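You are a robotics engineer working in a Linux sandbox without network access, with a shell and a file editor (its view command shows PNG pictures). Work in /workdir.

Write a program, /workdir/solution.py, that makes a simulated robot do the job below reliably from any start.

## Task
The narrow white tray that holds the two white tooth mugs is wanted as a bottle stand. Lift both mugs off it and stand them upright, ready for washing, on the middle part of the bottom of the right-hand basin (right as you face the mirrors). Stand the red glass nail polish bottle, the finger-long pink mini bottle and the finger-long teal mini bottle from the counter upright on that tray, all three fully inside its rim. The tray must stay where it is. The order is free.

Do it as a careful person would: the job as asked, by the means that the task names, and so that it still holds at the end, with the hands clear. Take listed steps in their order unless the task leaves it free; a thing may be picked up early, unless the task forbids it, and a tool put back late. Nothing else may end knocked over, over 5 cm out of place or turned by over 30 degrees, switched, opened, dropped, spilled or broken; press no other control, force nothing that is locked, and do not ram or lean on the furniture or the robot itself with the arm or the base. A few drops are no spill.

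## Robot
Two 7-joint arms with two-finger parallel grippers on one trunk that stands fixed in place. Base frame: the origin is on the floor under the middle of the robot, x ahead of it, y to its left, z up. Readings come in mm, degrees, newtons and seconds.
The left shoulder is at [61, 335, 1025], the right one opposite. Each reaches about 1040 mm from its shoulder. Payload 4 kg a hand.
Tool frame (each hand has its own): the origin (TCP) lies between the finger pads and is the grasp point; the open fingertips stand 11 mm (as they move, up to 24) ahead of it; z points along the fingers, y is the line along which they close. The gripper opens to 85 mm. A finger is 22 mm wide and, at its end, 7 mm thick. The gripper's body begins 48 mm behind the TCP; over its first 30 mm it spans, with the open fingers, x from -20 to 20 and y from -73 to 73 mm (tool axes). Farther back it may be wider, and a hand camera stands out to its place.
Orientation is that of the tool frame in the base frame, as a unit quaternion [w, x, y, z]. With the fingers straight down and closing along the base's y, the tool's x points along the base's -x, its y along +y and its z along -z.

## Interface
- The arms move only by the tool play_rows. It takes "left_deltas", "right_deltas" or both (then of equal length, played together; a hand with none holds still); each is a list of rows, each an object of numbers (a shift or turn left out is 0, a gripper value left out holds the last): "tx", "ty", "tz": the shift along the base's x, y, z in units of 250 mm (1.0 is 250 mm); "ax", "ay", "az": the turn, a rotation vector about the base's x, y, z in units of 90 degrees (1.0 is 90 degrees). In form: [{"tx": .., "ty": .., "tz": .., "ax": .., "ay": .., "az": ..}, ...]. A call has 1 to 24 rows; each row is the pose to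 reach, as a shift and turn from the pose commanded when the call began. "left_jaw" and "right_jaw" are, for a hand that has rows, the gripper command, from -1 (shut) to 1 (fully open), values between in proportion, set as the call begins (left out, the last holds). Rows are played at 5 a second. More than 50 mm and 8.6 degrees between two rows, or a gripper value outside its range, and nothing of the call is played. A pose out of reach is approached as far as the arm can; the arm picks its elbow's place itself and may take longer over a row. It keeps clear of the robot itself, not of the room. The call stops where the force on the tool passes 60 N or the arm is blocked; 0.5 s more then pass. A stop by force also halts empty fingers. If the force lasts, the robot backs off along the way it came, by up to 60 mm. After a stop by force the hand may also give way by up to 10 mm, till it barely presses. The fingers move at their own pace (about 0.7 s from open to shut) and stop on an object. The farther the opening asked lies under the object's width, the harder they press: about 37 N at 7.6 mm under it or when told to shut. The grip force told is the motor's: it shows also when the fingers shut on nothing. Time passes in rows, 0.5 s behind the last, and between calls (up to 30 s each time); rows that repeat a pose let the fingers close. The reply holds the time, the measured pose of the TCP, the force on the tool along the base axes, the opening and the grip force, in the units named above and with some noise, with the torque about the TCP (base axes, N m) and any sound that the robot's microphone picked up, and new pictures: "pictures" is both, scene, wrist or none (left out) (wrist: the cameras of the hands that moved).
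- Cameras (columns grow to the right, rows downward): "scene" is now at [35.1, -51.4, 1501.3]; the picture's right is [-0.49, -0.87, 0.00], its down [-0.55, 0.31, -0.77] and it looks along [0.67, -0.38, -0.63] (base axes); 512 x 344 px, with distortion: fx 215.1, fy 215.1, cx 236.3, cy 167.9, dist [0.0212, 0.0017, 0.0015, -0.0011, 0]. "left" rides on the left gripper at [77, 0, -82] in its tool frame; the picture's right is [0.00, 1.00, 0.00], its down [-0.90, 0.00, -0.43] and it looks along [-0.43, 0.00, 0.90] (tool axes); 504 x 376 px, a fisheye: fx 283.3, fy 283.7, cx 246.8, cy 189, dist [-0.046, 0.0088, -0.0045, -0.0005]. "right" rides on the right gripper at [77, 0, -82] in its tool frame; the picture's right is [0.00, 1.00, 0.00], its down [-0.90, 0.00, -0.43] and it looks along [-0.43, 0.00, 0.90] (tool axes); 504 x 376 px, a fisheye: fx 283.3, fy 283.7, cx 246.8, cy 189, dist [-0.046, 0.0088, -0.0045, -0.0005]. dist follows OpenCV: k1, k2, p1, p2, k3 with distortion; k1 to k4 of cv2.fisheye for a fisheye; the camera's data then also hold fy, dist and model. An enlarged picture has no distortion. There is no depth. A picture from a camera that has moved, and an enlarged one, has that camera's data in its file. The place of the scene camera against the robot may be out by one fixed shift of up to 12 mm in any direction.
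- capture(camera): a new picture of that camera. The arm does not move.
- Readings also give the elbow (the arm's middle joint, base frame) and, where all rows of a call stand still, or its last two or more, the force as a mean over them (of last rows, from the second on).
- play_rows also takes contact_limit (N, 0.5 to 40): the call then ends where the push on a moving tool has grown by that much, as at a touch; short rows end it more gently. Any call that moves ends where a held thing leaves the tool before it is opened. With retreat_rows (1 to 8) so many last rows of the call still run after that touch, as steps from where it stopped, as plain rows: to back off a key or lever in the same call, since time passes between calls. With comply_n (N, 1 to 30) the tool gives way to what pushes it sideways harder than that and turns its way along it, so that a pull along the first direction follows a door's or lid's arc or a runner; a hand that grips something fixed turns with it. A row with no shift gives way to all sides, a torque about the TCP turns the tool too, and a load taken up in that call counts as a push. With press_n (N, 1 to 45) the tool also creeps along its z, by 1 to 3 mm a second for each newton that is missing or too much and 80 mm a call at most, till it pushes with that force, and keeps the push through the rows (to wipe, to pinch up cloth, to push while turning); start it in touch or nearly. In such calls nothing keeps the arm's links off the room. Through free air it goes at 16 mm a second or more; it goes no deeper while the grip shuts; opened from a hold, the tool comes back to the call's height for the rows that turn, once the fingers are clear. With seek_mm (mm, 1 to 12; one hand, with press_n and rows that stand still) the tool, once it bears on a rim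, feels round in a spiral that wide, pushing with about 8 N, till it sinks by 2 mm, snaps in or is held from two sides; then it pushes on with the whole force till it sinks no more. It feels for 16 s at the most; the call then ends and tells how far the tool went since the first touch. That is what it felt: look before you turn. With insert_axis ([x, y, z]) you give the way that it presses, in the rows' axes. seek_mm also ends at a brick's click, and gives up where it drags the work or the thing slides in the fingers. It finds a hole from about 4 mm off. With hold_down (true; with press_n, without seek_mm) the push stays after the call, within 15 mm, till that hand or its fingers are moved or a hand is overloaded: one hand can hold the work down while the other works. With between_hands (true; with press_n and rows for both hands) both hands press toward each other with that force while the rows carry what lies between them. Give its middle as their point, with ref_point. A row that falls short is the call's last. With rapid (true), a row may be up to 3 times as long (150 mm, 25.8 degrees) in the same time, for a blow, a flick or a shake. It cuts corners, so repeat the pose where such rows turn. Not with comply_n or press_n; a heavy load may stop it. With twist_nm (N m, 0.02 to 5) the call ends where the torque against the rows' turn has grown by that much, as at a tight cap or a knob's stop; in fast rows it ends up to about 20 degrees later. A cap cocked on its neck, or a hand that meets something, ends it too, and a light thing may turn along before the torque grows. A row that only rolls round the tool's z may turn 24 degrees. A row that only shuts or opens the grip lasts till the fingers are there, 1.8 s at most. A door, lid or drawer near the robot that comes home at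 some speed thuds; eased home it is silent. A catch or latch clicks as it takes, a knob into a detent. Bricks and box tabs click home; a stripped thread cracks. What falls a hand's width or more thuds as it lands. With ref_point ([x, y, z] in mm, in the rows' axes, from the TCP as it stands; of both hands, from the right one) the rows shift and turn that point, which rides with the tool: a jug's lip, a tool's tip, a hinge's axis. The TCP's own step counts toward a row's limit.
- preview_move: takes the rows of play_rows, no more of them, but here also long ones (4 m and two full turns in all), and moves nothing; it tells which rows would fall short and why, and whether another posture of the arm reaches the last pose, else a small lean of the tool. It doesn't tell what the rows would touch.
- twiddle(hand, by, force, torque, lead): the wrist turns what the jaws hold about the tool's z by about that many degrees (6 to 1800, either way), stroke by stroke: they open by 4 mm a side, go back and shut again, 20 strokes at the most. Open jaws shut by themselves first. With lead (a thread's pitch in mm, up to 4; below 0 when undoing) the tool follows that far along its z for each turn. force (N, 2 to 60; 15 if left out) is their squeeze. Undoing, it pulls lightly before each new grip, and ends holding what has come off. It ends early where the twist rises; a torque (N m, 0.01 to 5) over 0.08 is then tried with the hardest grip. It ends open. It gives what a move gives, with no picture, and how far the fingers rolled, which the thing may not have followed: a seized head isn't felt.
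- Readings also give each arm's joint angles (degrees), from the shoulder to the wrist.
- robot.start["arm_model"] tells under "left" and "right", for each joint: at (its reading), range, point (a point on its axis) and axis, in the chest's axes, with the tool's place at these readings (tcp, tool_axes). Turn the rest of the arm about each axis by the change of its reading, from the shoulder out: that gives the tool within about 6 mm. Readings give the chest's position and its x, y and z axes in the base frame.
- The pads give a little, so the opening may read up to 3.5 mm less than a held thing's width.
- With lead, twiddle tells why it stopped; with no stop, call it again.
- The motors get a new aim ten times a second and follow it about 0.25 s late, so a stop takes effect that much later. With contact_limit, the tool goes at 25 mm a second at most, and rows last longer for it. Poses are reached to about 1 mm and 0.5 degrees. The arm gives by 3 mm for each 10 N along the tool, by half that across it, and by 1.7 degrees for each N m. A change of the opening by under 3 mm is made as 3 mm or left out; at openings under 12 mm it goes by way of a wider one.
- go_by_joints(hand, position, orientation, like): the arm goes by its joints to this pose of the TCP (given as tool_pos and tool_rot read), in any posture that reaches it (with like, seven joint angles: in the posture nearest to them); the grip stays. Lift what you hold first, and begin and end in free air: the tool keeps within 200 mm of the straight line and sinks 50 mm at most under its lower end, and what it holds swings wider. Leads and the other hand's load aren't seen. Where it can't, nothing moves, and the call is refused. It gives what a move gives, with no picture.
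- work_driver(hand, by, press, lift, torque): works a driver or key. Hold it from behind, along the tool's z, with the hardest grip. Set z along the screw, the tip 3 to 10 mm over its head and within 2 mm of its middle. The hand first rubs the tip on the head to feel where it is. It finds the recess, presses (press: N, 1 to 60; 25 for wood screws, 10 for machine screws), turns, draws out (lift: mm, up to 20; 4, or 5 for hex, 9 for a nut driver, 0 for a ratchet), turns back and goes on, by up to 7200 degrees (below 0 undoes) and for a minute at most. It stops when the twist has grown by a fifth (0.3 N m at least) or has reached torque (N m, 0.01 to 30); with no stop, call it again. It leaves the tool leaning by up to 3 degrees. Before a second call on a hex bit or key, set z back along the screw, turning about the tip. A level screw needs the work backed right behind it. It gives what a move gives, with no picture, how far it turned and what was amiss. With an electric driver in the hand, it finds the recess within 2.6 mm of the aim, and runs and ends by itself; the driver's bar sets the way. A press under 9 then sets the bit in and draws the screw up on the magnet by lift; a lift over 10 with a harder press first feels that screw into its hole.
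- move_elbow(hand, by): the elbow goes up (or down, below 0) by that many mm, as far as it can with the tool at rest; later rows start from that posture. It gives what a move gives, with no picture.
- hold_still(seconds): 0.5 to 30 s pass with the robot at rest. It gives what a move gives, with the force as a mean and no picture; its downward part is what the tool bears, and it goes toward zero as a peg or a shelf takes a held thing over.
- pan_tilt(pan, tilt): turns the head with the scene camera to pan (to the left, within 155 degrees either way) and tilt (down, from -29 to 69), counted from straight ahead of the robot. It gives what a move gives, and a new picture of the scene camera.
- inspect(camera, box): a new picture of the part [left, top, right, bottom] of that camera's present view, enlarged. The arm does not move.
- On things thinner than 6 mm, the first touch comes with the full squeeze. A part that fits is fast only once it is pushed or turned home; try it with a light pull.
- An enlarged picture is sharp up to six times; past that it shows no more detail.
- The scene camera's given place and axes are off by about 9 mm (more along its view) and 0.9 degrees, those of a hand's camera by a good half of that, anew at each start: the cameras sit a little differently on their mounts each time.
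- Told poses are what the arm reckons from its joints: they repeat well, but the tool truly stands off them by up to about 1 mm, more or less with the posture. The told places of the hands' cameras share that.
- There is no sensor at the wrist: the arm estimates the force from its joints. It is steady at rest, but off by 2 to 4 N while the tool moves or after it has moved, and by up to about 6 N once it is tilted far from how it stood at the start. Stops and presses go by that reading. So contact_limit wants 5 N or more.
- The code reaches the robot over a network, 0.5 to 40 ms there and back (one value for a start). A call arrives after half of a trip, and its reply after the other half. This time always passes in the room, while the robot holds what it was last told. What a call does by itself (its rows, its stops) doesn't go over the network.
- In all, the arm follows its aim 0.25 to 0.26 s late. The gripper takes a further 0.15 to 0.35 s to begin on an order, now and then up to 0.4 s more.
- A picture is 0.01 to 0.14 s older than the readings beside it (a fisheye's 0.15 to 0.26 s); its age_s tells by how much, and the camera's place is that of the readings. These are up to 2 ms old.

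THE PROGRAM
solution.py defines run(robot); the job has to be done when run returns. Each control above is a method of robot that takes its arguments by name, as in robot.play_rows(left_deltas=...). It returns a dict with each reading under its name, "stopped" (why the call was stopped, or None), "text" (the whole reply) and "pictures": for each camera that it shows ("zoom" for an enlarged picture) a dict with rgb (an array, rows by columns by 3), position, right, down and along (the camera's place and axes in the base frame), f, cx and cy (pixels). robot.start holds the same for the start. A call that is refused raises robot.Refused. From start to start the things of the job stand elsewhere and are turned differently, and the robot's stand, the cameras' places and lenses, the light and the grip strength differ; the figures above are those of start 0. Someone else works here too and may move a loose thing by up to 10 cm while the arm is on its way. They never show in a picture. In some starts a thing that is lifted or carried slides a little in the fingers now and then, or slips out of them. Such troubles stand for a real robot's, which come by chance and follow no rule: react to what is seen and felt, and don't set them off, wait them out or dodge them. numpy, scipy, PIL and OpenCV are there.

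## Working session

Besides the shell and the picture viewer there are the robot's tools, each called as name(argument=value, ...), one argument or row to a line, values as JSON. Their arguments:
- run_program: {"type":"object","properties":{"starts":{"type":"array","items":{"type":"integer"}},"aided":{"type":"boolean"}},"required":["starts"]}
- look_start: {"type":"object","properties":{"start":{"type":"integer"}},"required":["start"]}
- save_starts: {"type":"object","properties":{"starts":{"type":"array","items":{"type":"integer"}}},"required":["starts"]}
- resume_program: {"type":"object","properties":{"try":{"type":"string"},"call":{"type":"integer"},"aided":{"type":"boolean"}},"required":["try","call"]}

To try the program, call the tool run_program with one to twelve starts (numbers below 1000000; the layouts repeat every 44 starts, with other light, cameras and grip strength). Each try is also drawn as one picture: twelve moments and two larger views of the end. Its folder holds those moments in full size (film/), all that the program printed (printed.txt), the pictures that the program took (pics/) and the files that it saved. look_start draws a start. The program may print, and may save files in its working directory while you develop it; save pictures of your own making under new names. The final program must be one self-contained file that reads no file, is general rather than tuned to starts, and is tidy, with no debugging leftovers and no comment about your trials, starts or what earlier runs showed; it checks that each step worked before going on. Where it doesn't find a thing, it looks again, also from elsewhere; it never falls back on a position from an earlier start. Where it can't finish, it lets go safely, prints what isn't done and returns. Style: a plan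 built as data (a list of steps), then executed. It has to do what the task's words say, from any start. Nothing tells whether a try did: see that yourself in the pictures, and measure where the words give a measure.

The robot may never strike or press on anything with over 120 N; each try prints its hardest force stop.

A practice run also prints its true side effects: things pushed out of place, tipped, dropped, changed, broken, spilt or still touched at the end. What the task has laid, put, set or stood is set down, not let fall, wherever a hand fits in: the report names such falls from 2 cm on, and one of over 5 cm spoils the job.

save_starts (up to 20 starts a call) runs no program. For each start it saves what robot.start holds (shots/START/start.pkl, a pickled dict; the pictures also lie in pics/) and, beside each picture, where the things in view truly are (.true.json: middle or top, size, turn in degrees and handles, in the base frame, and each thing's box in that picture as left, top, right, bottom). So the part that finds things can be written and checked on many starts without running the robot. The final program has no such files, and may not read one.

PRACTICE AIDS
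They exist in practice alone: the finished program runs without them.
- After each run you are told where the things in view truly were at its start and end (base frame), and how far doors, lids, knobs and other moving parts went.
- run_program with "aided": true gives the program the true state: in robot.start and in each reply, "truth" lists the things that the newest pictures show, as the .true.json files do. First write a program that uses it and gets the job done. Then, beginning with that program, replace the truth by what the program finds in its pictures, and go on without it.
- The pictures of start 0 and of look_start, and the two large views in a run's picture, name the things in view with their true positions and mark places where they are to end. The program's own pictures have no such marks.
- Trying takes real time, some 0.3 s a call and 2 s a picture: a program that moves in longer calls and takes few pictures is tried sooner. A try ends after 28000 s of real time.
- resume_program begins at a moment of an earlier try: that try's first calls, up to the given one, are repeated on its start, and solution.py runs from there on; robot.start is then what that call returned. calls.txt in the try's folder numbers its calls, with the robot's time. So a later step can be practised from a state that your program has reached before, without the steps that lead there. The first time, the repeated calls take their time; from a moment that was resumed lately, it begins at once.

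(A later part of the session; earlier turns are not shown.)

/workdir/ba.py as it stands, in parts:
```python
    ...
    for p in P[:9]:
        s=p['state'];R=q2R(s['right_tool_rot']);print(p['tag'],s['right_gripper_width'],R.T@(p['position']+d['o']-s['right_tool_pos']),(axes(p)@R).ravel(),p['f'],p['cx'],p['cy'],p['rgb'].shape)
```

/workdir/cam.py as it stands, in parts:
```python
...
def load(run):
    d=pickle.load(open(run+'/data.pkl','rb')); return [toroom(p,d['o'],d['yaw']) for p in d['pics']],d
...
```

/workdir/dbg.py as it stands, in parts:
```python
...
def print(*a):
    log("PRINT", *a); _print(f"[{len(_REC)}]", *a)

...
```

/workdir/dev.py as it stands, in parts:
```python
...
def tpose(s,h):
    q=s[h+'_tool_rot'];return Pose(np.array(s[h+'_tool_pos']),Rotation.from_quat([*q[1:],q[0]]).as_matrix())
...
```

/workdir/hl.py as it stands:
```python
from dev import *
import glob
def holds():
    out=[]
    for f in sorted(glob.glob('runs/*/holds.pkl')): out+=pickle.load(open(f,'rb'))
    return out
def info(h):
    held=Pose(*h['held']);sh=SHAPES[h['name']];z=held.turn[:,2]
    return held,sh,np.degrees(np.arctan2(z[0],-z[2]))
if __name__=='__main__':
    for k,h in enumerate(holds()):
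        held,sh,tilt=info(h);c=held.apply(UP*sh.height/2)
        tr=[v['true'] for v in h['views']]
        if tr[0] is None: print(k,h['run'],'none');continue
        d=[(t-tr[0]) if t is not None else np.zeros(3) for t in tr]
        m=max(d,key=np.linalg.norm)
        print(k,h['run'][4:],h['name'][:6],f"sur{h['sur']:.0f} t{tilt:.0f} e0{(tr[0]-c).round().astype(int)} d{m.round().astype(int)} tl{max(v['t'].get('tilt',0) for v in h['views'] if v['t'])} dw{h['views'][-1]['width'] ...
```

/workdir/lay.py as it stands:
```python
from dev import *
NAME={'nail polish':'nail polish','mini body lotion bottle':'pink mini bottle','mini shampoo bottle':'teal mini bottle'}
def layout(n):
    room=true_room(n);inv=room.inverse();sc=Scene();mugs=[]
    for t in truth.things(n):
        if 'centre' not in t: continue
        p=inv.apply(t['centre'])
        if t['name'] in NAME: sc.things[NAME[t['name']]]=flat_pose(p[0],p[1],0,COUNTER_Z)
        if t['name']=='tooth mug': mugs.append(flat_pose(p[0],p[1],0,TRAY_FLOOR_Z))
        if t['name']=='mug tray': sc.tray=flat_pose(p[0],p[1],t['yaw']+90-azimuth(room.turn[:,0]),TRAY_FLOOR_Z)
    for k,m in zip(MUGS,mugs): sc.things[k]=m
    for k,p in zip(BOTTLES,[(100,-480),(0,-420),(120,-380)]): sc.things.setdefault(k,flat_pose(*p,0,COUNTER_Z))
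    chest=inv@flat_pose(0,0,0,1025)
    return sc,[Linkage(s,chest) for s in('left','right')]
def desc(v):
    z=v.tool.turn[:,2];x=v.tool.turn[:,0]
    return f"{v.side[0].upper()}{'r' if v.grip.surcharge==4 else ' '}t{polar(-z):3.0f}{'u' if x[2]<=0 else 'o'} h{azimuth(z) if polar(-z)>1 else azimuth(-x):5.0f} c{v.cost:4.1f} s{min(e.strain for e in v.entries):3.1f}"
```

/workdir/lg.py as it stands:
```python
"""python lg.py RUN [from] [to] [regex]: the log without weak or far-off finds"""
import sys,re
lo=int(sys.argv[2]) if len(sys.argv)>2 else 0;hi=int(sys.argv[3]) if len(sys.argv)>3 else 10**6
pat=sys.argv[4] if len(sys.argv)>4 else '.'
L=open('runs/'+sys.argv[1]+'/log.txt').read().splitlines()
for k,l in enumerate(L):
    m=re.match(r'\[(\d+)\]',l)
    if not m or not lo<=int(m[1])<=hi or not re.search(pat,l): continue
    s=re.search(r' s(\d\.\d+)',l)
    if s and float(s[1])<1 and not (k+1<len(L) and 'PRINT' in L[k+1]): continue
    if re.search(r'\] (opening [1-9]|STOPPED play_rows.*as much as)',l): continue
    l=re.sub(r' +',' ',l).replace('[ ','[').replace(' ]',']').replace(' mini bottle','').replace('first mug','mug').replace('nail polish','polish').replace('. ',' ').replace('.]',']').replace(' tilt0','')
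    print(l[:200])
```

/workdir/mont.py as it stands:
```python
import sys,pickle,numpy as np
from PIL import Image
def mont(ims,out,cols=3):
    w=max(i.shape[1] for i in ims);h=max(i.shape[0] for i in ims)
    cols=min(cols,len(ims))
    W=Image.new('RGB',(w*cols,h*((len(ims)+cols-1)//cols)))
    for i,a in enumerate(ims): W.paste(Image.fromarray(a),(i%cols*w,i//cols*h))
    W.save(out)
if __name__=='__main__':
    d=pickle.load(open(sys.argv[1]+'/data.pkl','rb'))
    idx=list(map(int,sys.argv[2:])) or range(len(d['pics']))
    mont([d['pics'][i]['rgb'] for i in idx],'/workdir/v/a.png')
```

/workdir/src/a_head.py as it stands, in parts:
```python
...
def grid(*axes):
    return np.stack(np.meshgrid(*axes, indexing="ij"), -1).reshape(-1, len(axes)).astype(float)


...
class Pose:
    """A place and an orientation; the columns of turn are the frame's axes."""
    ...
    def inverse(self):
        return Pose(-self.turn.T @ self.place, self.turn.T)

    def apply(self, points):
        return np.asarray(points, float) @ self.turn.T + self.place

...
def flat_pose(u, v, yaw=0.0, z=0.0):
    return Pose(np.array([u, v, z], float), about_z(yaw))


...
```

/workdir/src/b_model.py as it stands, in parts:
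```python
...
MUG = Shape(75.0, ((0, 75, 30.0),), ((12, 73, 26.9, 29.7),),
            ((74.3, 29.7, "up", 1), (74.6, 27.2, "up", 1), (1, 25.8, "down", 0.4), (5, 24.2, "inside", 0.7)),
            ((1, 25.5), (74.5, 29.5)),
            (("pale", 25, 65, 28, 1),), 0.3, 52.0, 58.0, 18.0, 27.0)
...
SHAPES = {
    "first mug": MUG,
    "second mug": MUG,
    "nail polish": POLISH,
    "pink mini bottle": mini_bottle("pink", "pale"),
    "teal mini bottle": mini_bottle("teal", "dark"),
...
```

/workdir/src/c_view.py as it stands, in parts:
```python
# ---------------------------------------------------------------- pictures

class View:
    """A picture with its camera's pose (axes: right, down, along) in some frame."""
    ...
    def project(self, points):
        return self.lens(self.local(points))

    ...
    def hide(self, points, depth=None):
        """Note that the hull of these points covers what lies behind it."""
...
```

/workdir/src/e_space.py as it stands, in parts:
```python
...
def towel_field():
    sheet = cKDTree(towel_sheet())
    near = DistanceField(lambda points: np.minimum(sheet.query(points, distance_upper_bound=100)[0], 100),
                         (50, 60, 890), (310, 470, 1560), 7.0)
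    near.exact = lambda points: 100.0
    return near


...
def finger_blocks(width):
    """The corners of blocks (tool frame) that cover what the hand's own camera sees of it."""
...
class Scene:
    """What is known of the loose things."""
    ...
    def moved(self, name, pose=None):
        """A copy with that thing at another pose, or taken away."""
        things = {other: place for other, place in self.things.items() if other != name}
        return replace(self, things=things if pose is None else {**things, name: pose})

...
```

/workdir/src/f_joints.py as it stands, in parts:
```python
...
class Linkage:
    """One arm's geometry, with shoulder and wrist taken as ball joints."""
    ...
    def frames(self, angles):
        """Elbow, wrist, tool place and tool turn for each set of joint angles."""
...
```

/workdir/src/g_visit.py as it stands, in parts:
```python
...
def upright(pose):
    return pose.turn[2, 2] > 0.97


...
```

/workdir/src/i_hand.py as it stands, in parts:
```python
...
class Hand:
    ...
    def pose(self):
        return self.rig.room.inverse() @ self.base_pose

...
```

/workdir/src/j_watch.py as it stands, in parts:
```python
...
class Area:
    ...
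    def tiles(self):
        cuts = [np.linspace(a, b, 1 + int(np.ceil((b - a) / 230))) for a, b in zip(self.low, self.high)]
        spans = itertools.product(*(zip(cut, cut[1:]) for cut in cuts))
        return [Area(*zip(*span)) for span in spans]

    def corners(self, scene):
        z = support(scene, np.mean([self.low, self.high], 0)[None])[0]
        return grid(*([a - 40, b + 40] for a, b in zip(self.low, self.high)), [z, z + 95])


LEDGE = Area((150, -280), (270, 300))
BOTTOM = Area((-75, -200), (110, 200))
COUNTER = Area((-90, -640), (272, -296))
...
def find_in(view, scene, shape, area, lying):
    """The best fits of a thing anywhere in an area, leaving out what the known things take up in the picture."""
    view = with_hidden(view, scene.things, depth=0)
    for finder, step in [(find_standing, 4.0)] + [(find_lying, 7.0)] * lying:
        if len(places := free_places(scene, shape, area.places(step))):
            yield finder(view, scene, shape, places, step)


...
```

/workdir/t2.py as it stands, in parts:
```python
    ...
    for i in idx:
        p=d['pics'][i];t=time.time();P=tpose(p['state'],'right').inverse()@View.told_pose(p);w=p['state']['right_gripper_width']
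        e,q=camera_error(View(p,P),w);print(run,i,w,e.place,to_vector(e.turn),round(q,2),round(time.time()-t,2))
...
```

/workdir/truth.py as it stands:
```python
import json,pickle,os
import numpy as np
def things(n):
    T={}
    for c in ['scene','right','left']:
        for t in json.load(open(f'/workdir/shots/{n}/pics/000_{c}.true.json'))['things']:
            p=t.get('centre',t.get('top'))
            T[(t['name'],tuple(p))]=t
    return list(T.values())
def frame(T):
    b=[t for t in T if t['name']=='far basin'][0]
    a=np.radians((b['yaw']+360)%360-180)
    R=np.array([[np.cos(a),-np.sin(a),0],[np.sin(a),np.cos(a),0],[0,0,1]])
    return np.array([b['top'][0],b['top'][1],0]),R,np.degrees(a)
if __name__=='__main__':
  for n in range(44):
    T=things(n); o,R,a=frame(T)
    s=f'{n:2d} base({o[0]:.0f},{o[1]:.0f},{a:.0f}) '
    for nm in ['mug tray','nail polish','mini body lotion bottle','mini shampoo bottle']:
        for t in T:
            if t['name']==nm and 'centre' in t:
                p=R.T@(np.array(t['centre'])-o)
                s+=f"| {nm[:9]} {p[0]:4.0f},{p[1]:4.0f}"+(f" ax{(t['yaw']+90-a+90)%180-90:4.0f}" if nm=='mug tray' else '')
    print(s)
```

View /workdir/v/a.png

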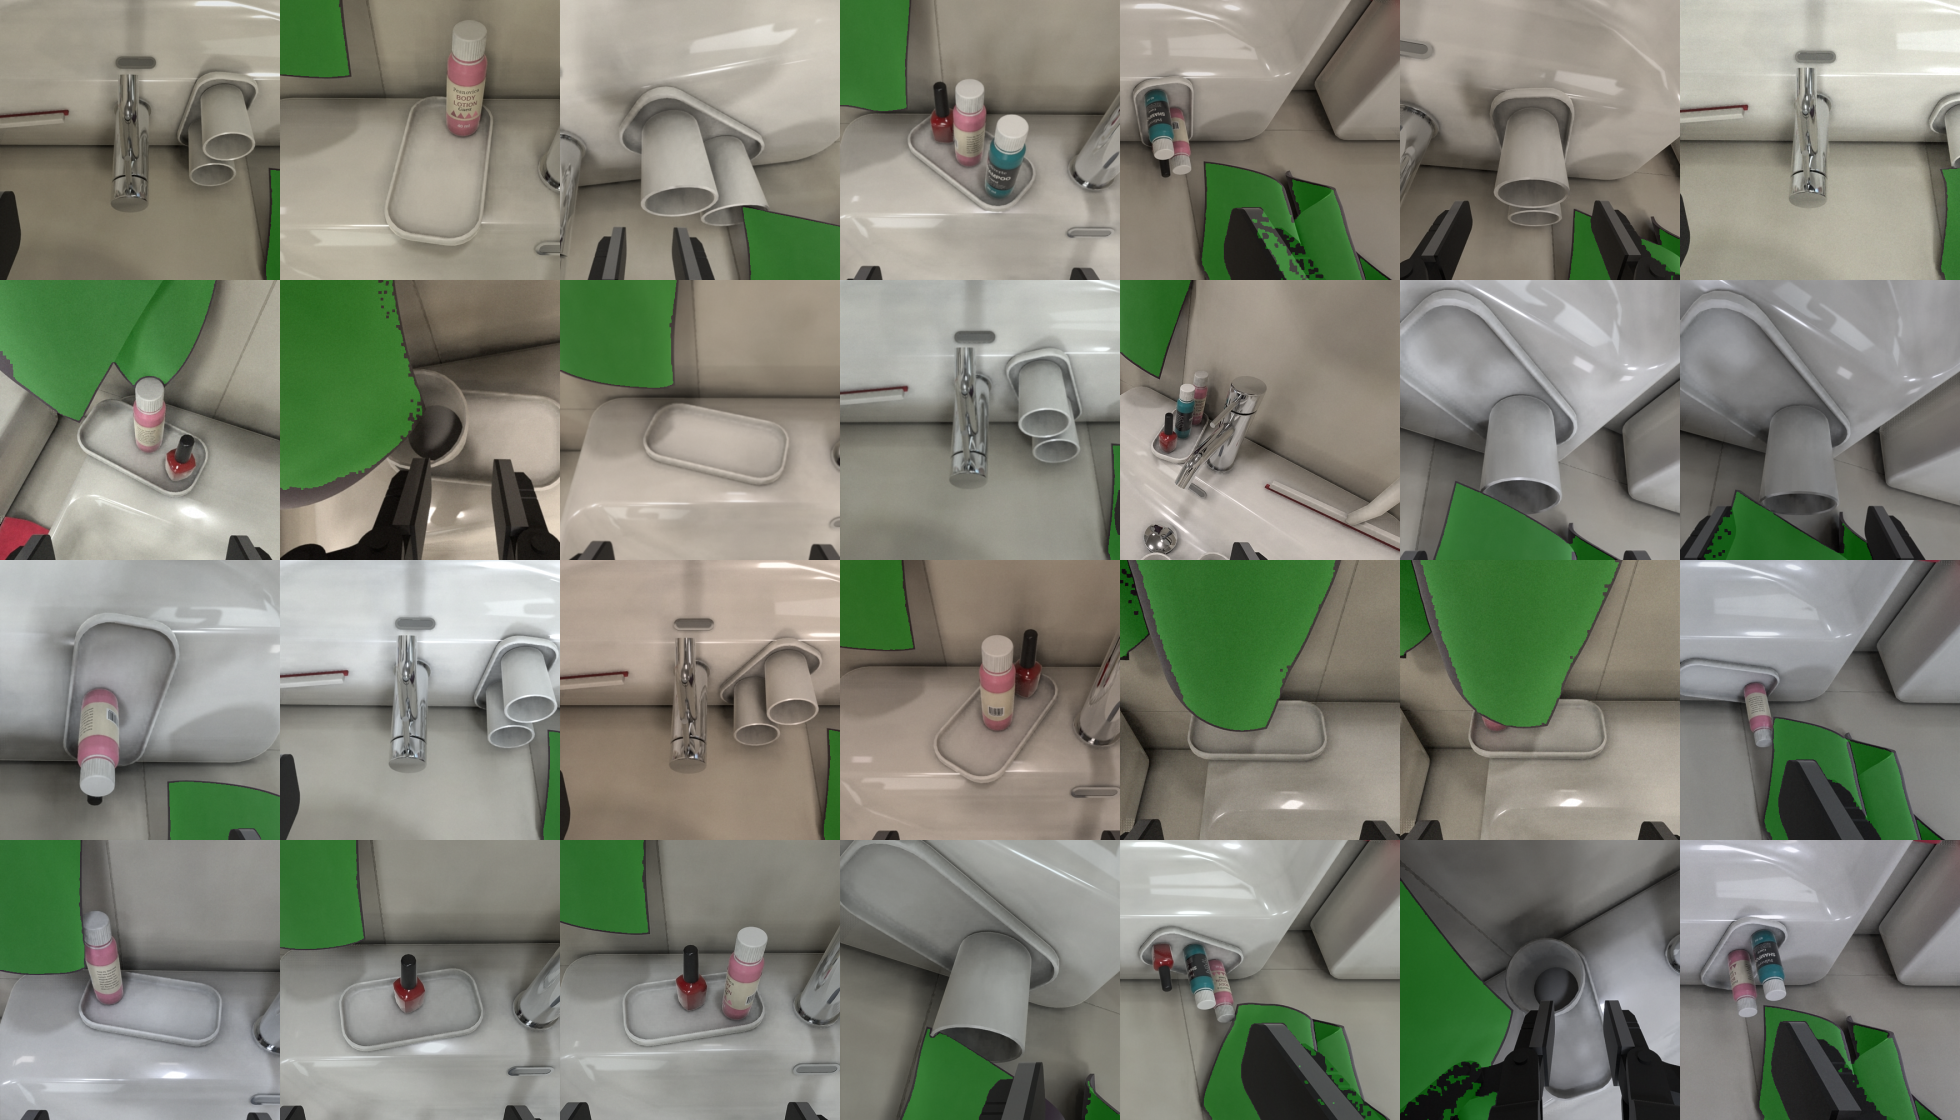

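```bash
cd /workdir && export OMP_NUM_THREADS=1 OPENBLAS_NUM_THREADS=1; cat > far.py <<'EOF'
"""python far.py RUN...: true and false scores of the wide searches"""
from dev import *
TN={"first mug":"tooth mug","nail polish":"nail polish","pink mini bottle":"mini body lotion bottle","teal mini bottle":"mini shampoo bottle"}
CAM=Pose(np.array([77.,0,-82]),np.array([[0,1,0],[-.903,0,-.43],[-.43,0,.903]]).T)
TILES=[t for a in (LEDGE,BOTTOM,COUNTER) for t in a.tiles()]
def far_views(run):
    seen=set()
    for d in pickle.load(open(run+'/finds.pkl','rb')):
        if d['tag'] not in('stand','lie') or id(d['pic']) in seen: continue
        seen.add(id(d['pic']));v=View(d['pic'],Pose(*d['pose']))
        if np.linalg.norm(v.pose.place-d['fit'][0])<335: continue
        room=Pose(*d['room']).inverse();tool=v.pose@CAM.inverse()
        for b in finger_blocks(85): v.hide(tool.apply(b))
        tile=min(TILES,key=lambda t:np.abs(v.project(t.corners(Scene())).mean(0)-v.size/2).max()+abs(np.ptp(v.project(t.corners(Scene())),axis=0).max()-504)/2)
        sc=Scene();lying=[]
        for n,tn in TN.items():
            for k,t in enumerate(t for t in d['truth'] if t['name']==tn and 'centre' in t):
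                nm=n if k==0 else 'second mug';c=room.apply(t['centre'])
                if t['tilt']<10: sc.things[nm]=flat_pose(c[0],c[1],z=c[2]-SHAPES[nm].height/2)
                else: lying.append(nm)
        yield d,v,tile,sc,lying
if __name__=='__main__':
  for run in sys.argv[1:]:
    out=[]
    for d,v,tile,sc,lying in far_views(run):
        for n in TN:
            if n in lying: continue
            sh=SHAPES[n]
            for nm,p in sc.things.items():
                if SHAPES[nm] is sh and (np.array(tile.low)<p.place[:2]).all() and (p.place[:2]<tile.high).all():
                    f=next(find_in(v,sc.moved(nm),sh,tile,False));out.append(('true',run[5:],d['i'],n[:4],np.linalg.norm(f.pose.place[:2]-p.place[:2]),f.edges,f.colours,f.score,p.place))
            for f in find_in(v,sc,sh,tile,True): out.append(('false' if upright(f.pose) else 'flie',run[5:],d['i'],n[:4],0,f.edges,f.colours,f.score,f.middle))
    pickle.dump(out,open(run+'/far.pkl','wb'))
EOF
cat > far2.py <<'EOF'
import glob,pickle,numpy as np
R=sum((pickle.load(open(f,'rb')) for f in sorted(glob.glob('runs/*/far.pkl'))),[])
for n in ('firs','nail','pink','teal'):
    for k in ('true','false','flie'):
        s=np.array([r[7] for r in R if r[0]==k and r[3]==n]);print(n,k,len(s),np.percentile(s,[0,5,25,50,75,95,100]).round(2))
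for r in R:
    if (r[0]=='true' and (r[4]>9 or r[7]<1.05)) or (r[0]!='true' and r[7]>1.0): print(*r[:4],f'err{r[4]:.0f} e{r[5]:.2f} c{r[6]:.2f} s{r[7]:.2f}',r[8].round())
EOF
time (python far.py runs/016_start* runs/017_start13 & python far.py runs/017_start{7,8,9,10,11,12,14} ; wait); python far2.py | head -90
```

```text
firs true 71 [1.14 1.48 1.85 2.03 2.16 2.25 2.36]
firs false 158 [0.24 0.29 0.36 0.47 0.66 0.91 1.32]
firs flie 158 [0.7  0.76 0.96 1.1  1.33 1.64 1.77]
nail true 42 [0.   1.24 1.62 1.72 1.75 1.84 1.84]
nail false 170 [0.   0.   0.   0.   0.   0.   0.64]
nail flie 170 [0.   0.   0.   0.   0.   0.75 0.85]
pink true 44 [0.   0.53 1.45 1.6  1.73 1.91 1.94]
pink false 170 [0.   0.   0.   0.   0.   0.   0.44]
pink flie 170 [-0.02  0.    0.    0.    0.    0.05  0.61]
teal true 43 [0.72 1.25 1.51 1.64 1.81 1.88 1.94]
teal false 165 [0.   0.   0.   0.   0.   0.   0.75]
teal flie 165 [0.  0.  0.  0.  0.  0.  0.8]
flie 016_start1 9 firs err0 e0.57 c0.83 s1.59 [148. -53.]
flie 016_start1 9 firs err0 e0.58 c0.69 s1.60 [288. 202.]
flie 016_start1 15 firs err0 e0.40 c0.83 s1.11 [ 160. -572.]
flie 016_start1 15 firs err0 e0.43 c0.83 s1.19 [ -91. -470.]
flie 016_start1 15 firs err0 e0.41 c0.83 s1.15 [ -90. -463.]
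flie 016_start1 195 firs err0 e0.56 c0.83 s1.56 [148. -53.]
flie 016_start1 195 firs err0 e0.46 c0.78 s1.28 [255. 192.]
flie 016_start1 197 firs err0 e0.39 c0.83 s1.08 [102. -26.]
flie 016_start2 9 firs err0 e0.58 c0.83 s1.60 [150. -56.]
flie 016_start2 15 firs err0 e0.47 c0.74 s1.30 [ -84. -464.]
flie 016_start2 15 firs err0 e0.37 c0.79 s1.03 [ 144. -467.]
flie 016_start2 195 firs err0 e0.42 c0.61 s1.18 [175. 128.]
flie 016_start2 195 firs err0 e0.56 c0.83 s1.55 [148. -58.]
flie 016_start2 197 firs err0 e0.39 c0.83 s1.08 [104. -27.]
flie 016_start3 9 firs err0 e0.51 c0.73 s1.42 [247.  37.]
flie 016_start3 9 firs err0 e0.44 c0.83 s1.22 [183. 201.]
flie 016_start3 15 firs err0 e0.46 c0.79 s1.28 [ -88. -456.]
flie 016_start3 15 firs err0 e0.39 c0.53 s1.07 [ 174. -328.]
flie 016_start3 196 firs err0 e0.40 c0.83 s1.12 [135. 182.]
true 016_start3 196 nail err5 e0.57 c0.00 s0.00 [253. 128. 929.]
flie 016_start3 196 firs err0 e0.59 c0.83 s1.65 [181.  46.]
flie 016_start3 198 firs err0 e0.37 c0.83 s1.04 [ 97. -48.]
flie 016_start3 203 firs err0 e0.37 c0.83 s1.04 [133. 185.]
true 016_start3 203 nail err5 e0.58 c0.00 s0.00 [253. 128. 929.]
flie 016_start3 203 firs err0 e0.38 c0.83 s1.07 [ 207. -263.]
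flie 016_start3 216 firs err0 e0.64 c0.74 s1.77 [343. 256.]
true 016_start3 216 pink err23 e0.09 c0.42 s0.48 [197. 136. 929.]
flie 016_start4 9 firs err0 e0.49 c0.83 s1.35 [141. -56.]
flie 016_start4 9 firs err0 e0.38 c0.61 s1.05 [186. 280.]
flie 016_start4 15 firs err0 e0.38 c0.83 s1.05 [ -89. -466.]
flie 016_start4 15 firs err0 e0.40 c0.83 s1.11 [ 154. -584.]
flie 016_start4 37 firs err0 e0.45 c0.55 s1.24 [208. 285.]
flie 016_start4 46 firs err0 e0.38 c0.83 s1.07 [ -88. -460.]
flie 016_start4 256 firs err0 e0.40 c0.83 s1.12 [147. 111.]
flie 016_start5 9 firs err0 e0.55 c0.83 s1.52 [152. -57.]
flie 016_start5 16 firs err0 e0.40 c0.83 s1.11 [ -89. -464.]
flie 016_start5 97 firs err0 e0.41 c0.83 s1.15 [104. -25.]
flie 016_start5 103 firs err0 e0.42 c0.83 s1.17 [ -88. -464.]
flie 016_start5 261 firs err0 e0.36 c0.83 s1.01 [200. 284.]
flie 016_start5 261 firs err0 e0.51 c0.83 s1.41 [149. -59.]
flie 016_start6 9 firs err0 e0.47 c0.83 s1.31 [142. -56.]
flie 016_start6 9 firs err0 e0.47 c0.83 s1.30 [155. 159.]
flie 016_start6 17 firs err0 e0.37 c0.55 s1.02 [ 180. -330.]
flie 016_start6 17 firs err0 e0.38 c0.83 s1.06 [ -89. -466.]
flie 016_start6 137 firs err0 e0.45 c0.56 s1.25 [ 159. -604.]
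flie 016_start6 137 firs err0 e0.40 c0.83 s1.10 [ -92. -474.]
flie 016_start6 264 firs err0 e0.61 c0.83 s1.70 [140. -57.]
true 016_start6 264 pink err1 e0.55 c0.00 s0.00 [246.  99. 929.]
true 016_start6 264 teal err102 e0.28 c0.34 s0.72 [198.  91. 929.]
flie 016_start6 264 firs err0 e0.59 c0.83 s1.64 [133. 153.]
flie 016_start6 271 firs err0 e0.57 c0.83 s1.58 [141. -57.]
true 016_start6 271 pink err1 e0.51 c0.00 s0.00 [246.  99. 929.]
true 016_start6 271 teal err102 e0.29 c0.34 s0.75 [198.  91. 929.]
flie 016_start6 271 firs err0 e0.56 c0.83 s1.56 [134. 153.]
flie 016_start6 284 firs err0 e0.50 c0.71 s1.38 [198. -62.]
flie 016_start6 284 firs err0 e0.42 c0.83 s1.15 [157. 308.]
flie 017_start10 9 firs err0 e0.59 c0.83 s1.63 [143. -56.]
flie 017_start10 9 firs err0 e0.46 c0.54 s1.27 [170. 199.]
flie 017_start10 16 firs err0 e0.41 c0.83 s1.13 [ -93. -475.]
flie 017_start10 16 firs err0 e0.54 c0.56 s1.51 [ 163. -603.]
flie 017_start11 9 firs err0 e0.58 c0.83 s1.61 [152. -55.]
flie 017_start11 16 firs err0 e0.43 c0.83 s1.19 [ -92. -474.]
flie 017_start11 199 firs err0 e0.53 c0.76 s1.46 [206. -69.]
flie 017_start11 199 firs err0 e0.45 c0.79 s1.25 [170. 119.]
flie 017_start11 201 firs err0 e0.42 c0.83 s1.15 [-62. -95.]
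flie 017_start11 201 firs err0 e0.39 c0.83 s1.08 [-62.  71.]
flie 017_start11 207 firs err0 e0.39 c0.83 s1.08 [ -88. -472.]
flie 017_start11 288 firs err0 e0.56 c0.83 s1.56 [152. -56.]
flie 017_start11 288 firs err0 e0.63 c0.55 s1.75 [296. 202.]
flie 017_start11 290 firs err0 e0.41 c0.83 s1.15 [103. -26.]
flie 017_start12 9 firs err0 e0.55 c0.83 s1.53 [152. -57.]
flie 017_start12 9 firs err0 e0.56 c0.63 s1.56 [330. 210.]
flie 017_start12 15 firs err0 e0.39 c0.83 s1.08 [ 169. -582.]
flie 017_start12 196 firs err0 e0.61 c0.83 s1.68 [161. -59.]
true 017_start12 196 nail err14 e0.63 c0.83 s1.69 [251.  67. 929.]
true 017_start12 196 pink err13 e0.62 c0.82 s1.66 [208.  97. 929.]
true 017_start12 196 teal err13 e0.72 c0.96 s1.94 [173. 125. 929.]
flie 017_start13 9 firs err0 e0.42 c0.83 s1.16 [242. 123.]
real	3m13.183s
user	5m41.115s
sys	0m5.281s
Exception ignored on flushing sys.stdout:
BrokenPipeError: [Errno 32] Broken pipe
```

```bash
cd /workdir && export OMP_NUM_THREADS=1 OPENBLAS_NUM_THREADS=1; python far2.py | grep -v flie | tail -n +9 | tail -14; python lg.py 017_start10 17 60 | cut -c1-190 | head -24; cat > t1.py <<'EOF'
from dev import *
s,rec=pickle.load(open('runs/017_start10/rec.pkl','rb'));ims=[]
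for i,(n,k,r) in enumerate(rec):
    if 26<=i<=31 and not isinstance(r,str): print(i+1,n,r['text'][:260].replace('\n',' ') if r.get('stopped') else '',r.get('right_gripper_width'),r.get('right_tool_pos'))
    if not isinstance(r,str) and r.get('pictures') and 20<i<90:
        T=r['truth'];T=T['things'] if isinstance(T,dict) else T
        if i<30 or any(t['name']=='tooth mug' and t.get('tilt',0)>45 for t in T):
            im=list(r['pictures'].values())[0]['rgb'].copy();cv2.putText(im,str(i+1),(5,30),0,1,(255,255,0),2);ims.append(im)
mont(ims[:8],'v/a.png',4)
EOF
python t1.py
```

```text
true 017_start12 196 pink err13 e0.62 c0.82 s1.66 [208.  97. 929.]
true 017_start12 196 teal err13 e0.72 c0.96 s1.94 [173. 125. 929.]
false 017_start13 60 firs err0 e0.46 c0.79 s1.29 [-1.  5.]
false 017_start13 79 firs err0 e0.48 c0.80 s1.32 [-2.  5.]
true 017_start13 260 pink err5 e0.33 c0.39 s0.84 [236. 285. 929.]
false 017_start13 262 firs err0 e0.46 c0.78 s1.28 [-2.  5.]
false 017_start13 262 firs err0 e0.44 c0.79 s1.22 [-2.  5.]
true 017_start13 267 pink err5 e0.33 c0.40 s0.85 [236. 285. 929.]
true 017_start13 280 pink err2 e0.35 c0.44 s0.91 [236. 285. 929.]
true 017_start13 293 pink err4 e0.32 c0.44 s0.87 [236. 285. 929.]
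false 017_start14 189 firs err0 e0.41 c0.83 s1.15 [-2.  2.]
false 017_start14 202 firs err0 e0.42 c0.83 s1.16 [-2.  3.]
false 017_start7 9 firs err0 e0.40 c0.65 s1.11 [194.  46.]
true 017_start7 203 nail err10 e0.65 c0.84 s1.72 [209. 142. 929.]
[18] TAKE mug left sur4 t27o h-15 c4.5 at[169.5 132.4 1006.8] empty[-29, 8, 58, -119, 8, 78] loaded[0, 0, 22, -122, -26, 72]
[21] stand mug [188.7 152.6 929] e0.71 c0.93 s1.96 ERR [-1 -1.2 -0.5]
[24] stand mug [188 152.4 929] e0.62 c0.60 s1.73 ERR [-1.7 -1.4 -0.5]
[26] opening 0.00 -> 7.90 F [-2.1 0.6 1.4] [174.7 129.9 1006.8]
[28] imprint 390 TRUE shift [0.8 0.6 -0.2] tilt 1
[30] STOPPED play_rows stopped in row 6 (left hand): the held thing left the tool; the commanded pose is now the measured one
[31] PRINT the mug has slipped out of the fingers
[38] stand mug [211 216.2 929] e0.59 c0.93 s1.65 ERR [-5.9 1.5 -0.5]
[45] stand polish [63.9 -387 813] e0.64 c0.73 s1.61 ERR [-0.3 -0.1 0]
[45] stand pink [150.2 -531.1 813] e0.73 c0.97 s1.96 ERR [-0.6 0.1 0]
[45] stand teal [29.9 -315.4 813] e0.70 c0.95 s1.89 ERR [0.5 0.4 0]
[50] lie mug [146.8 -97.5 953.3] e0.65 c0.83 s1.80 ERR [162.8 -114.6 100.3] tilt88
[50] lie mug [146.1 124.4 957.3] e0.48 c0.55 s1.33 ERR [-55.3 -56.1 -9.7]
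[50] SURVEY 28s {'second': [211.0, 216.0, 929.0, 0], 'nail p': [64.0, -387.0, 813.0, 0], 'pink m': [150.0, -531.0, 813.0, 0], 'teal m': [30.0, -315.0, 813.0, 0], 'first ': [147.0, -97.0, 953
[50] PLAN 2s [('second', 30.0, -108.0)]
[51] route left 1.9s [[17.0, 145.0, 1151.0], [-20.0, 0.0, 1050.0], [142.0, 176.0, 1083.0]]
[54] TAKE second mug left sur0 t38u h30 c7.2 at[211 216.2 981] empty[-35, -20, 51, -69, -40, 102] loaded[0, 0, 22, -100, -57, 71]
[57] stand mug [216.5 214.9 929] e0.57 c0.93 s1.57 ERR [-0.4 0.2 -0.5]
[60] stand mug [219.1 215.2 929] e0.56 c0.93 s1.55 ERR [2.2 0.5 -0.5]
27 hold_still  85.2 [304.9, -620.1, 1150.2]
28 inspect  None None
29 play_rows  85.2 [304.9, -620.1, 1150.2]
30 play_rows clock: 64.3 left_tool_pos: [709.9, 91.0, 1076.8] left_tool_rot: [0.018, 0.957, -0.173, 0.231] left_ft_force: [-1.0, 0.1, 1.2] left_torque: [0.03, 0.01, 0.02] left_gripper_width: 0.0 left_gripper_force: 22.4 left_joint angles: [21.9, 34.7, 1.0, 58.4, 2.7, 60.3, 85.2 [305.0, -620.1, 1150.1]
31 hold_still  85.2 [304.9, -620.2, 1150.2]
32 play_rows  85.2 [304.9, -620.1, 1150.2]
```

View /workdir/v/a.png

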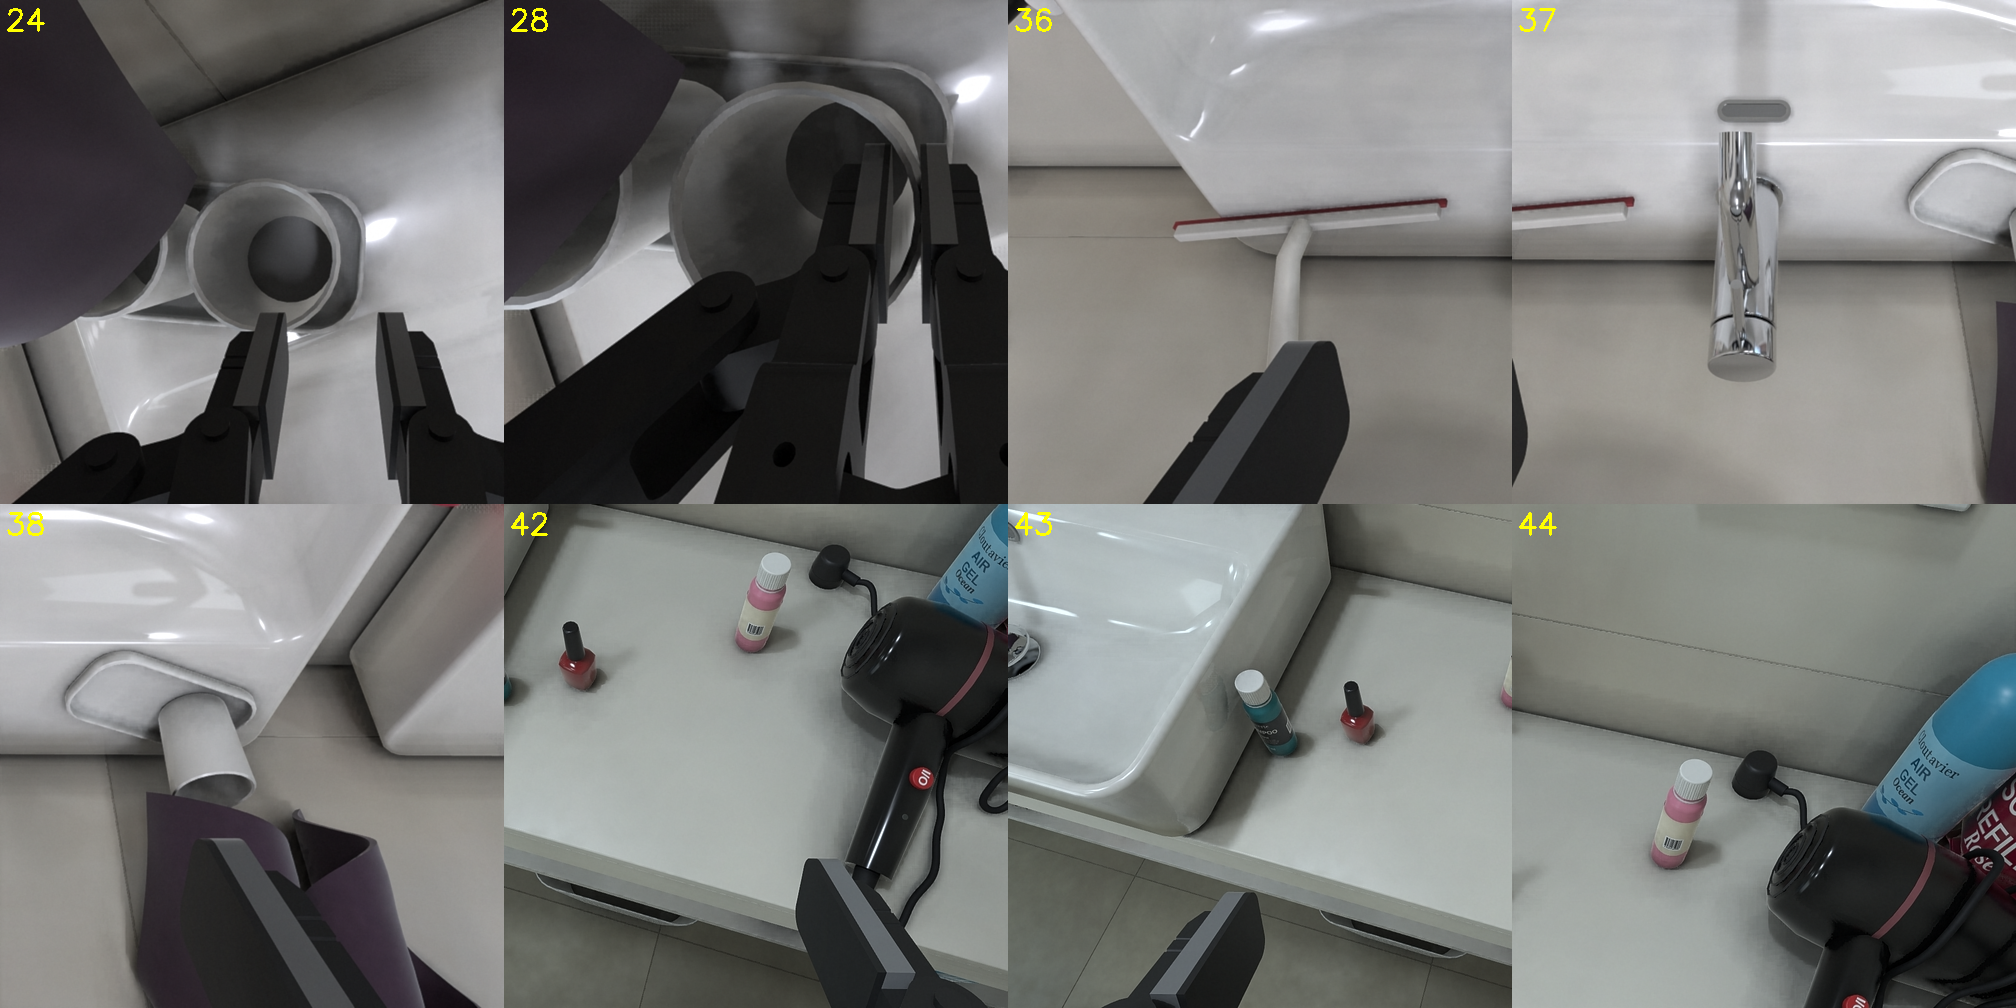

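```bash
cd /workdir && export OMP_NUM_THREADS=1 OPENBLAS_NUM_THREADS=1; grep -E "room|\[3[0-5]\]|\[12[5-8]\]" runs/017_start13/log.txt | tr -s ' ' | cut -c1-200; sed -n '30,36p;125,129p' runs/017_start13/calls.txt | cut -c1-100; ls runs/017_start13/film; cat > t1.py <<'EOF'
from dev import *
s,rec=pickle.load(open('runs/017_start13/rec.pkl','rb'))
d=pickle.load(open('runs/017_start13/finds.pkl','rb'))[-1];room=Pose(*d['room']).inverse()
for i in (31,32,33,34,35,126,127,128):
    n,k,r=rec[i-1]
    if 'right_tool_pos' not in r: continue
    p=room@tpose(r,'right');L=Linkage('right',room@Pose(np.array(r['chest position']),np.array(r['chest axes']).T))
    print(i,n,k.get('hand'),p.place.round(),'z',p.turn[:,2],'x',p.turn[:,0],'wrist',L.frames(np.array(r['right_joint angles']))[1].round(),'elb',room.apply(r['right_elbow']).round(),'F',room.turn@r['right_ft_force'],'T',room.turn@r['right_torque'],r['right_joint angles'],np.round(k.get('like',0)), 'Lelb',room.apply(r['left_elbow']).round())
EOF
python t1.py | tr -s ' '
```

```text
[4] room [ 355.6 -520.1 0. ] -45.06 TRUE at [ -7.5 1.1 827. ] yaw 135.0
[32] held second mug n325 shift [0.3 0. 0.4] swivel -0.4 q0.31 q0 0.27 w11.2 TRUE shift [-2.6 -1.1 1.6] tilt 1 (est 0.5)
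[34] STOPPED go_by_joints stopped (right hand): the force on the tool passed its limit at 60 N (the readings are from after the stop); t
[35] PRINT the right arm was stopped on its way: stopped (right hand): the force on the tool passed its limit at 60 N (the readings are from after the stop); the commanded pose is now the measured one
[126] held first mug n374 shift [-0.4 0. -0.2] swivel -0.6 q0.42 q0 0.40 w60.0 TRUE shift [-0.4 0.9 -0.3] tilt 0 (est 1.0)
30 75.4 s play_rows
31 76.4 s hold_still
32 76.5 s inspect
33 80.0 s go_by_joints
34 81.9 s go_by_joints
35 83.4 s hold_still
36 84.4 s hold_still
125 302.8 s hold_still
126 302.8 s inspect
127 307.2 s go_by_joints
128 308.7 s go_by_joints
129 309.7 s hold_still
00_0s.png
01_23s.png
02_72s.png
03_96s.png
04_114s.png
05_192s.png
06_247s.png
07_316s.png
08_380s.png
09_456s.png
10_565s.png
11_643s.png
31 hold_still None [ 100. 152. 1078.] z [ 0.59 0.04 -0.81] x [-0.81 0.03 -0.59] wrist [ -67. 147. 1322.] elb [-165. -155. 1398.] F [ 1.06 -1.2 -1. ] T [ 0.41 0.42 -0.06] [-65.7, 28.5, -86.9, 103.6, 66.0, 67.2, 93.9] 0 Lelb [-721. 411. 1436.]
33 go_by_joints right [ -19. 4. 1055.] z [ 0.46 -0.38 -0.8 ] x [-0.55 0.59 -0.6 ] wrist [-144. 128. 1299.] elb [-231. -160. 1421.] F [ 6.22 5.1 11. ] T [0.25 0.11 0.31] [-77.0, 20.4, -97.6, 116.9, 55.0, 85.7, 51.4] [ -81. 21. -104. 119. 53. 88. 50.] Lelb [-721. 411. 1436.]
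34 go_by_joints right [ 10. -86. 1049.] z [ 0.21 -0.56 -0.8 ] x [-0.15 0.79 -0.6 ] wrist [ -40. 91. 1292.] elb [-210. -157. 1415.] F [2.05 2.05 0.6 ] T [-0.03 0.33 -0.19] [-72.8, 22.7, -75.7, 108.7, 52.9, 91.2, 40.6] [-78. 24. -79. 111. 52. 92. 39.] Lelb [-721. 411. 1436.]
35 hold_still None [ 10. -84. 1049.] z [ 0.22 -0.57 -0.8 ] x [-0.15 0.79 -0.6 ] wrist [ -43. 93. 1291.] elb [-211. -156. 1416.] F [1.34 1.63 0.5 ] T [-0.01 0.21 -0.12] [-72.7, 22.4, -75.8, 109.0, 53.1, 90.8, 40.3] 0 Lelb [-721. 411. 1436.]
127 go_by_joints right [ -19. -5. 1034.] z [ 0.42 -0.44 -0.79] x [-0.56 0.55 -0.61] wrist [-135. 138. 1273.] elb [-207. -144. 1417.] F [7.06 8.49 9.6 ] T [-0.42 0.72 -0.16] [-67.8, 22.1, -88.3, 118.3, 55.8, 87.0, 49.7] [-73. 22. -96. 121. 55. 88. 47.] Lelb [-721. 411. 1436.]
128 go_by_joints right [ 31. -109. 1009.] z [ 0.39 -0.47 -0.79] x [-0.51 0.61 -0.61] wrist [ -73. 39. 1248.] elb [-202. -222. 1393.] F [-0.07 1.48 0.7 ] T [ 0.03 0.47 -0.2 ] [-87.7, 29.8, -91.1, 122.0, 67.5, 83.3, 54.1] [-91. 30. -97. 124. 66. 85. 53.] Lelb [-721. 411. 1436.]
```

```bash
cd /workdir && export OMP_NUM_THREADS=1 OPENBLAS_NUM_THREADS=1; python lg.py 017_start13 0 130 'TAKE|opening 0' | cut -c1-170; cat > t1.py <<'EOF'
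from dev import *
s,rec=pickle.load(open('runs/017_start13/rec.pkl','rb'));ims=[]
for i,(n,k,r) in enumerate(rec):
    if not isinstance(r,str) and r.get('pictures') and (18<i<33 or 108<i<127):
        im=list(r['pictures'].values())[0]['rgb'].copy();cv2.putText(im,str(i+1),(5,30),0,1,(255,255,0),2);ims.append(cv2.resize(im,(400,400),interpolation=cv2.INTER_AREA))
mont(ims[:8],'v/a.png',4)
EOF
python t1.py
```

```text
[18] TAKE second mug right sur4 t36u h3 c9.8 at[225.9 176.5 1004.8] empty[-38, -2, 53, -128, -2, 73] loaded[0, 0, 22, -122, -26, 72]
[26] opening 0.00 -> 11.20 F [-0.5 -0.4 3.3] [222 178.9 1005.3]
[68] TAKE mug right sur0 t46o h-10 c9.0 at[228.3 271.6 981] empty[-61, 11, 20, -151, 11, 40] loaded[0, 0, 22, -122, 26, 72]
[87] TAKE mug right sur0 t54o h-50 c9.6 at[228.7 271.8 981] empty[-41, 48, 15, -131, 48, 35] loaded[0, 0, 22, -116, 47, 60]
[112] TAKE mug right sur0 t38u h-30 c11.3 at[228.3 271.5 981] empty[-52, 30, 26, -104, 60, 51] loaded[0, 0, 22, -122, 26, 72]
[120] opening 0.00 -> 60.00 F [0.3 0.4 2.3] [228.9 270.9 981.3]
```

View /workdir/v/a.png

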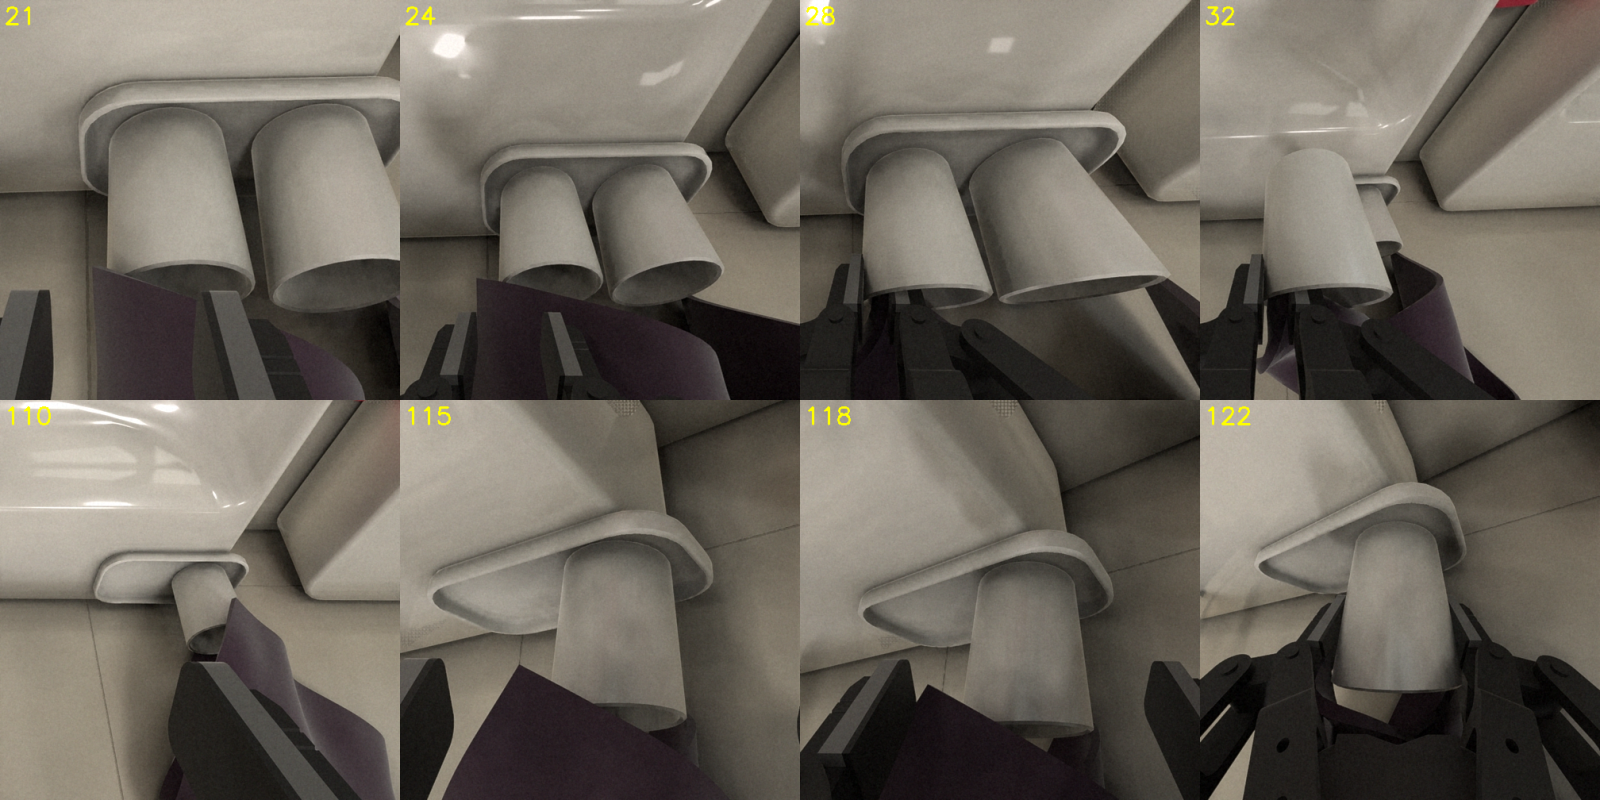

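```bash
cd /workdir && export OMP_NUM_THREADS=1 OPENBLAS_NUM_THREADS=1; cat > t1.py <<'EOF'
from hl import *
import collections
D=collections.defaultdict(list)
for k,h in enumerate(holds()):
    held,sh,t=info(h);v=h['views'][0];tool=Pose(*v['tool']);w=v['width']
    pts=tool.apply(grid([-11,0,11],[-w/2,0,w/2],[-25,-6,13]));d=towel_field()(np.float32(pts)).min()
    D[(h['name'][:4] if sh is not MUG else 'mug',round(h['sur']),abs(round(t)) if sh is MUG else 0)].append(f"{w}"+(f"({d:.0f})" if d<35 else ''))
for k in sorted(D): print(k,' '.join(D[k]))
EOF
python t1.py; cat lay2.py
```

```text
('mug', 0, 30) 59.2 59.2 59.2 58.8 57.0
('mug', 0, 38) 60.0(11) 58.1 58.5
('mug', 0, 46) 58.5(24) 58.3(7)
('mug', 0, 54) 57.2(8) 56.4(4)
('mug', 4, 27) 8.1 7.9
('mug', 4, 36) 9.7 9.2 9.5 9.2 9.7 9.4(17) 9.6 9.6 9.6 11.2(3) 9.6 9.6(32) 9.2(22) 8.8(35) 8.9(5) 9.5
('nail', 0, 0) 15.6 15.2 14.0 14.4 14.1 13.7 14.8 15.2 14.4 14.8 14.8 14.8 14.0 15.1
('pink', 0, 0) 29.7 29.3 29.2 29.6 29.1 29.5 29.5 29.6 29.1 29.2 29.6 29.2 29.6 29.2 29.1 29.7 28.8
('teal', 0, 0) 29.3 29.5 29.6 29.7 29.1 29.2 29.1 29.2 29.6 29.3 29.2 29.1 29.2 29.5
('teal', 2, 0) 29.5
from lay import *
def show(n,mugs=False):
    sc,L=layout(n);t=time.time();steps=make_plan(L,sc);dt=time.time()-t;out=[]
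    for s in steps:
        if s.action!='leave': continue
        spot=s.target(sc);k=0
        for c,a,b in ways_to_bring(L,sc,s.name,spot):
            l=L[a.side=='right'];o=L[a.side=='left']
            links=[(o.mount.place,o.mount.place+UP,55)]
            r=Router(l,sc.moved(s.name),loaded_balls(SHAPES[s.name],a.grip),links,a.grip.held).route(a.exit,b.entries)
            if r or k>4: break
            k+=1
        sup=f's{spot.place[0]-LEDGE_FRONT_U:.0f}' if s.on_tray and spot.place[0]<160 else ''
        out.append(s.name[0]+(f'{s.spot.place[0]:.0f},{s.spot.place[1]:.0f}{sup}' if s.on_tray else '' if s.name in MUGS else 'rly')+' '+(desc(a)[:6]+f':{a.cost:.0f}>{b.cost:.0f}').replace(' ','')+'!'*k+(f'/{len(r)}' if r else 'NOROUTE'))
        sc=sc.moved(s.name,spot)
    print(n,f'{dt:.0f}s','' if all(in_place(sc,k) for k in SHAPES) else 'FAIL',' | '.join(out),flush=True)
if __name__=='__main__':
    for n in map(int,sys.argv[1:]): show(n)
```

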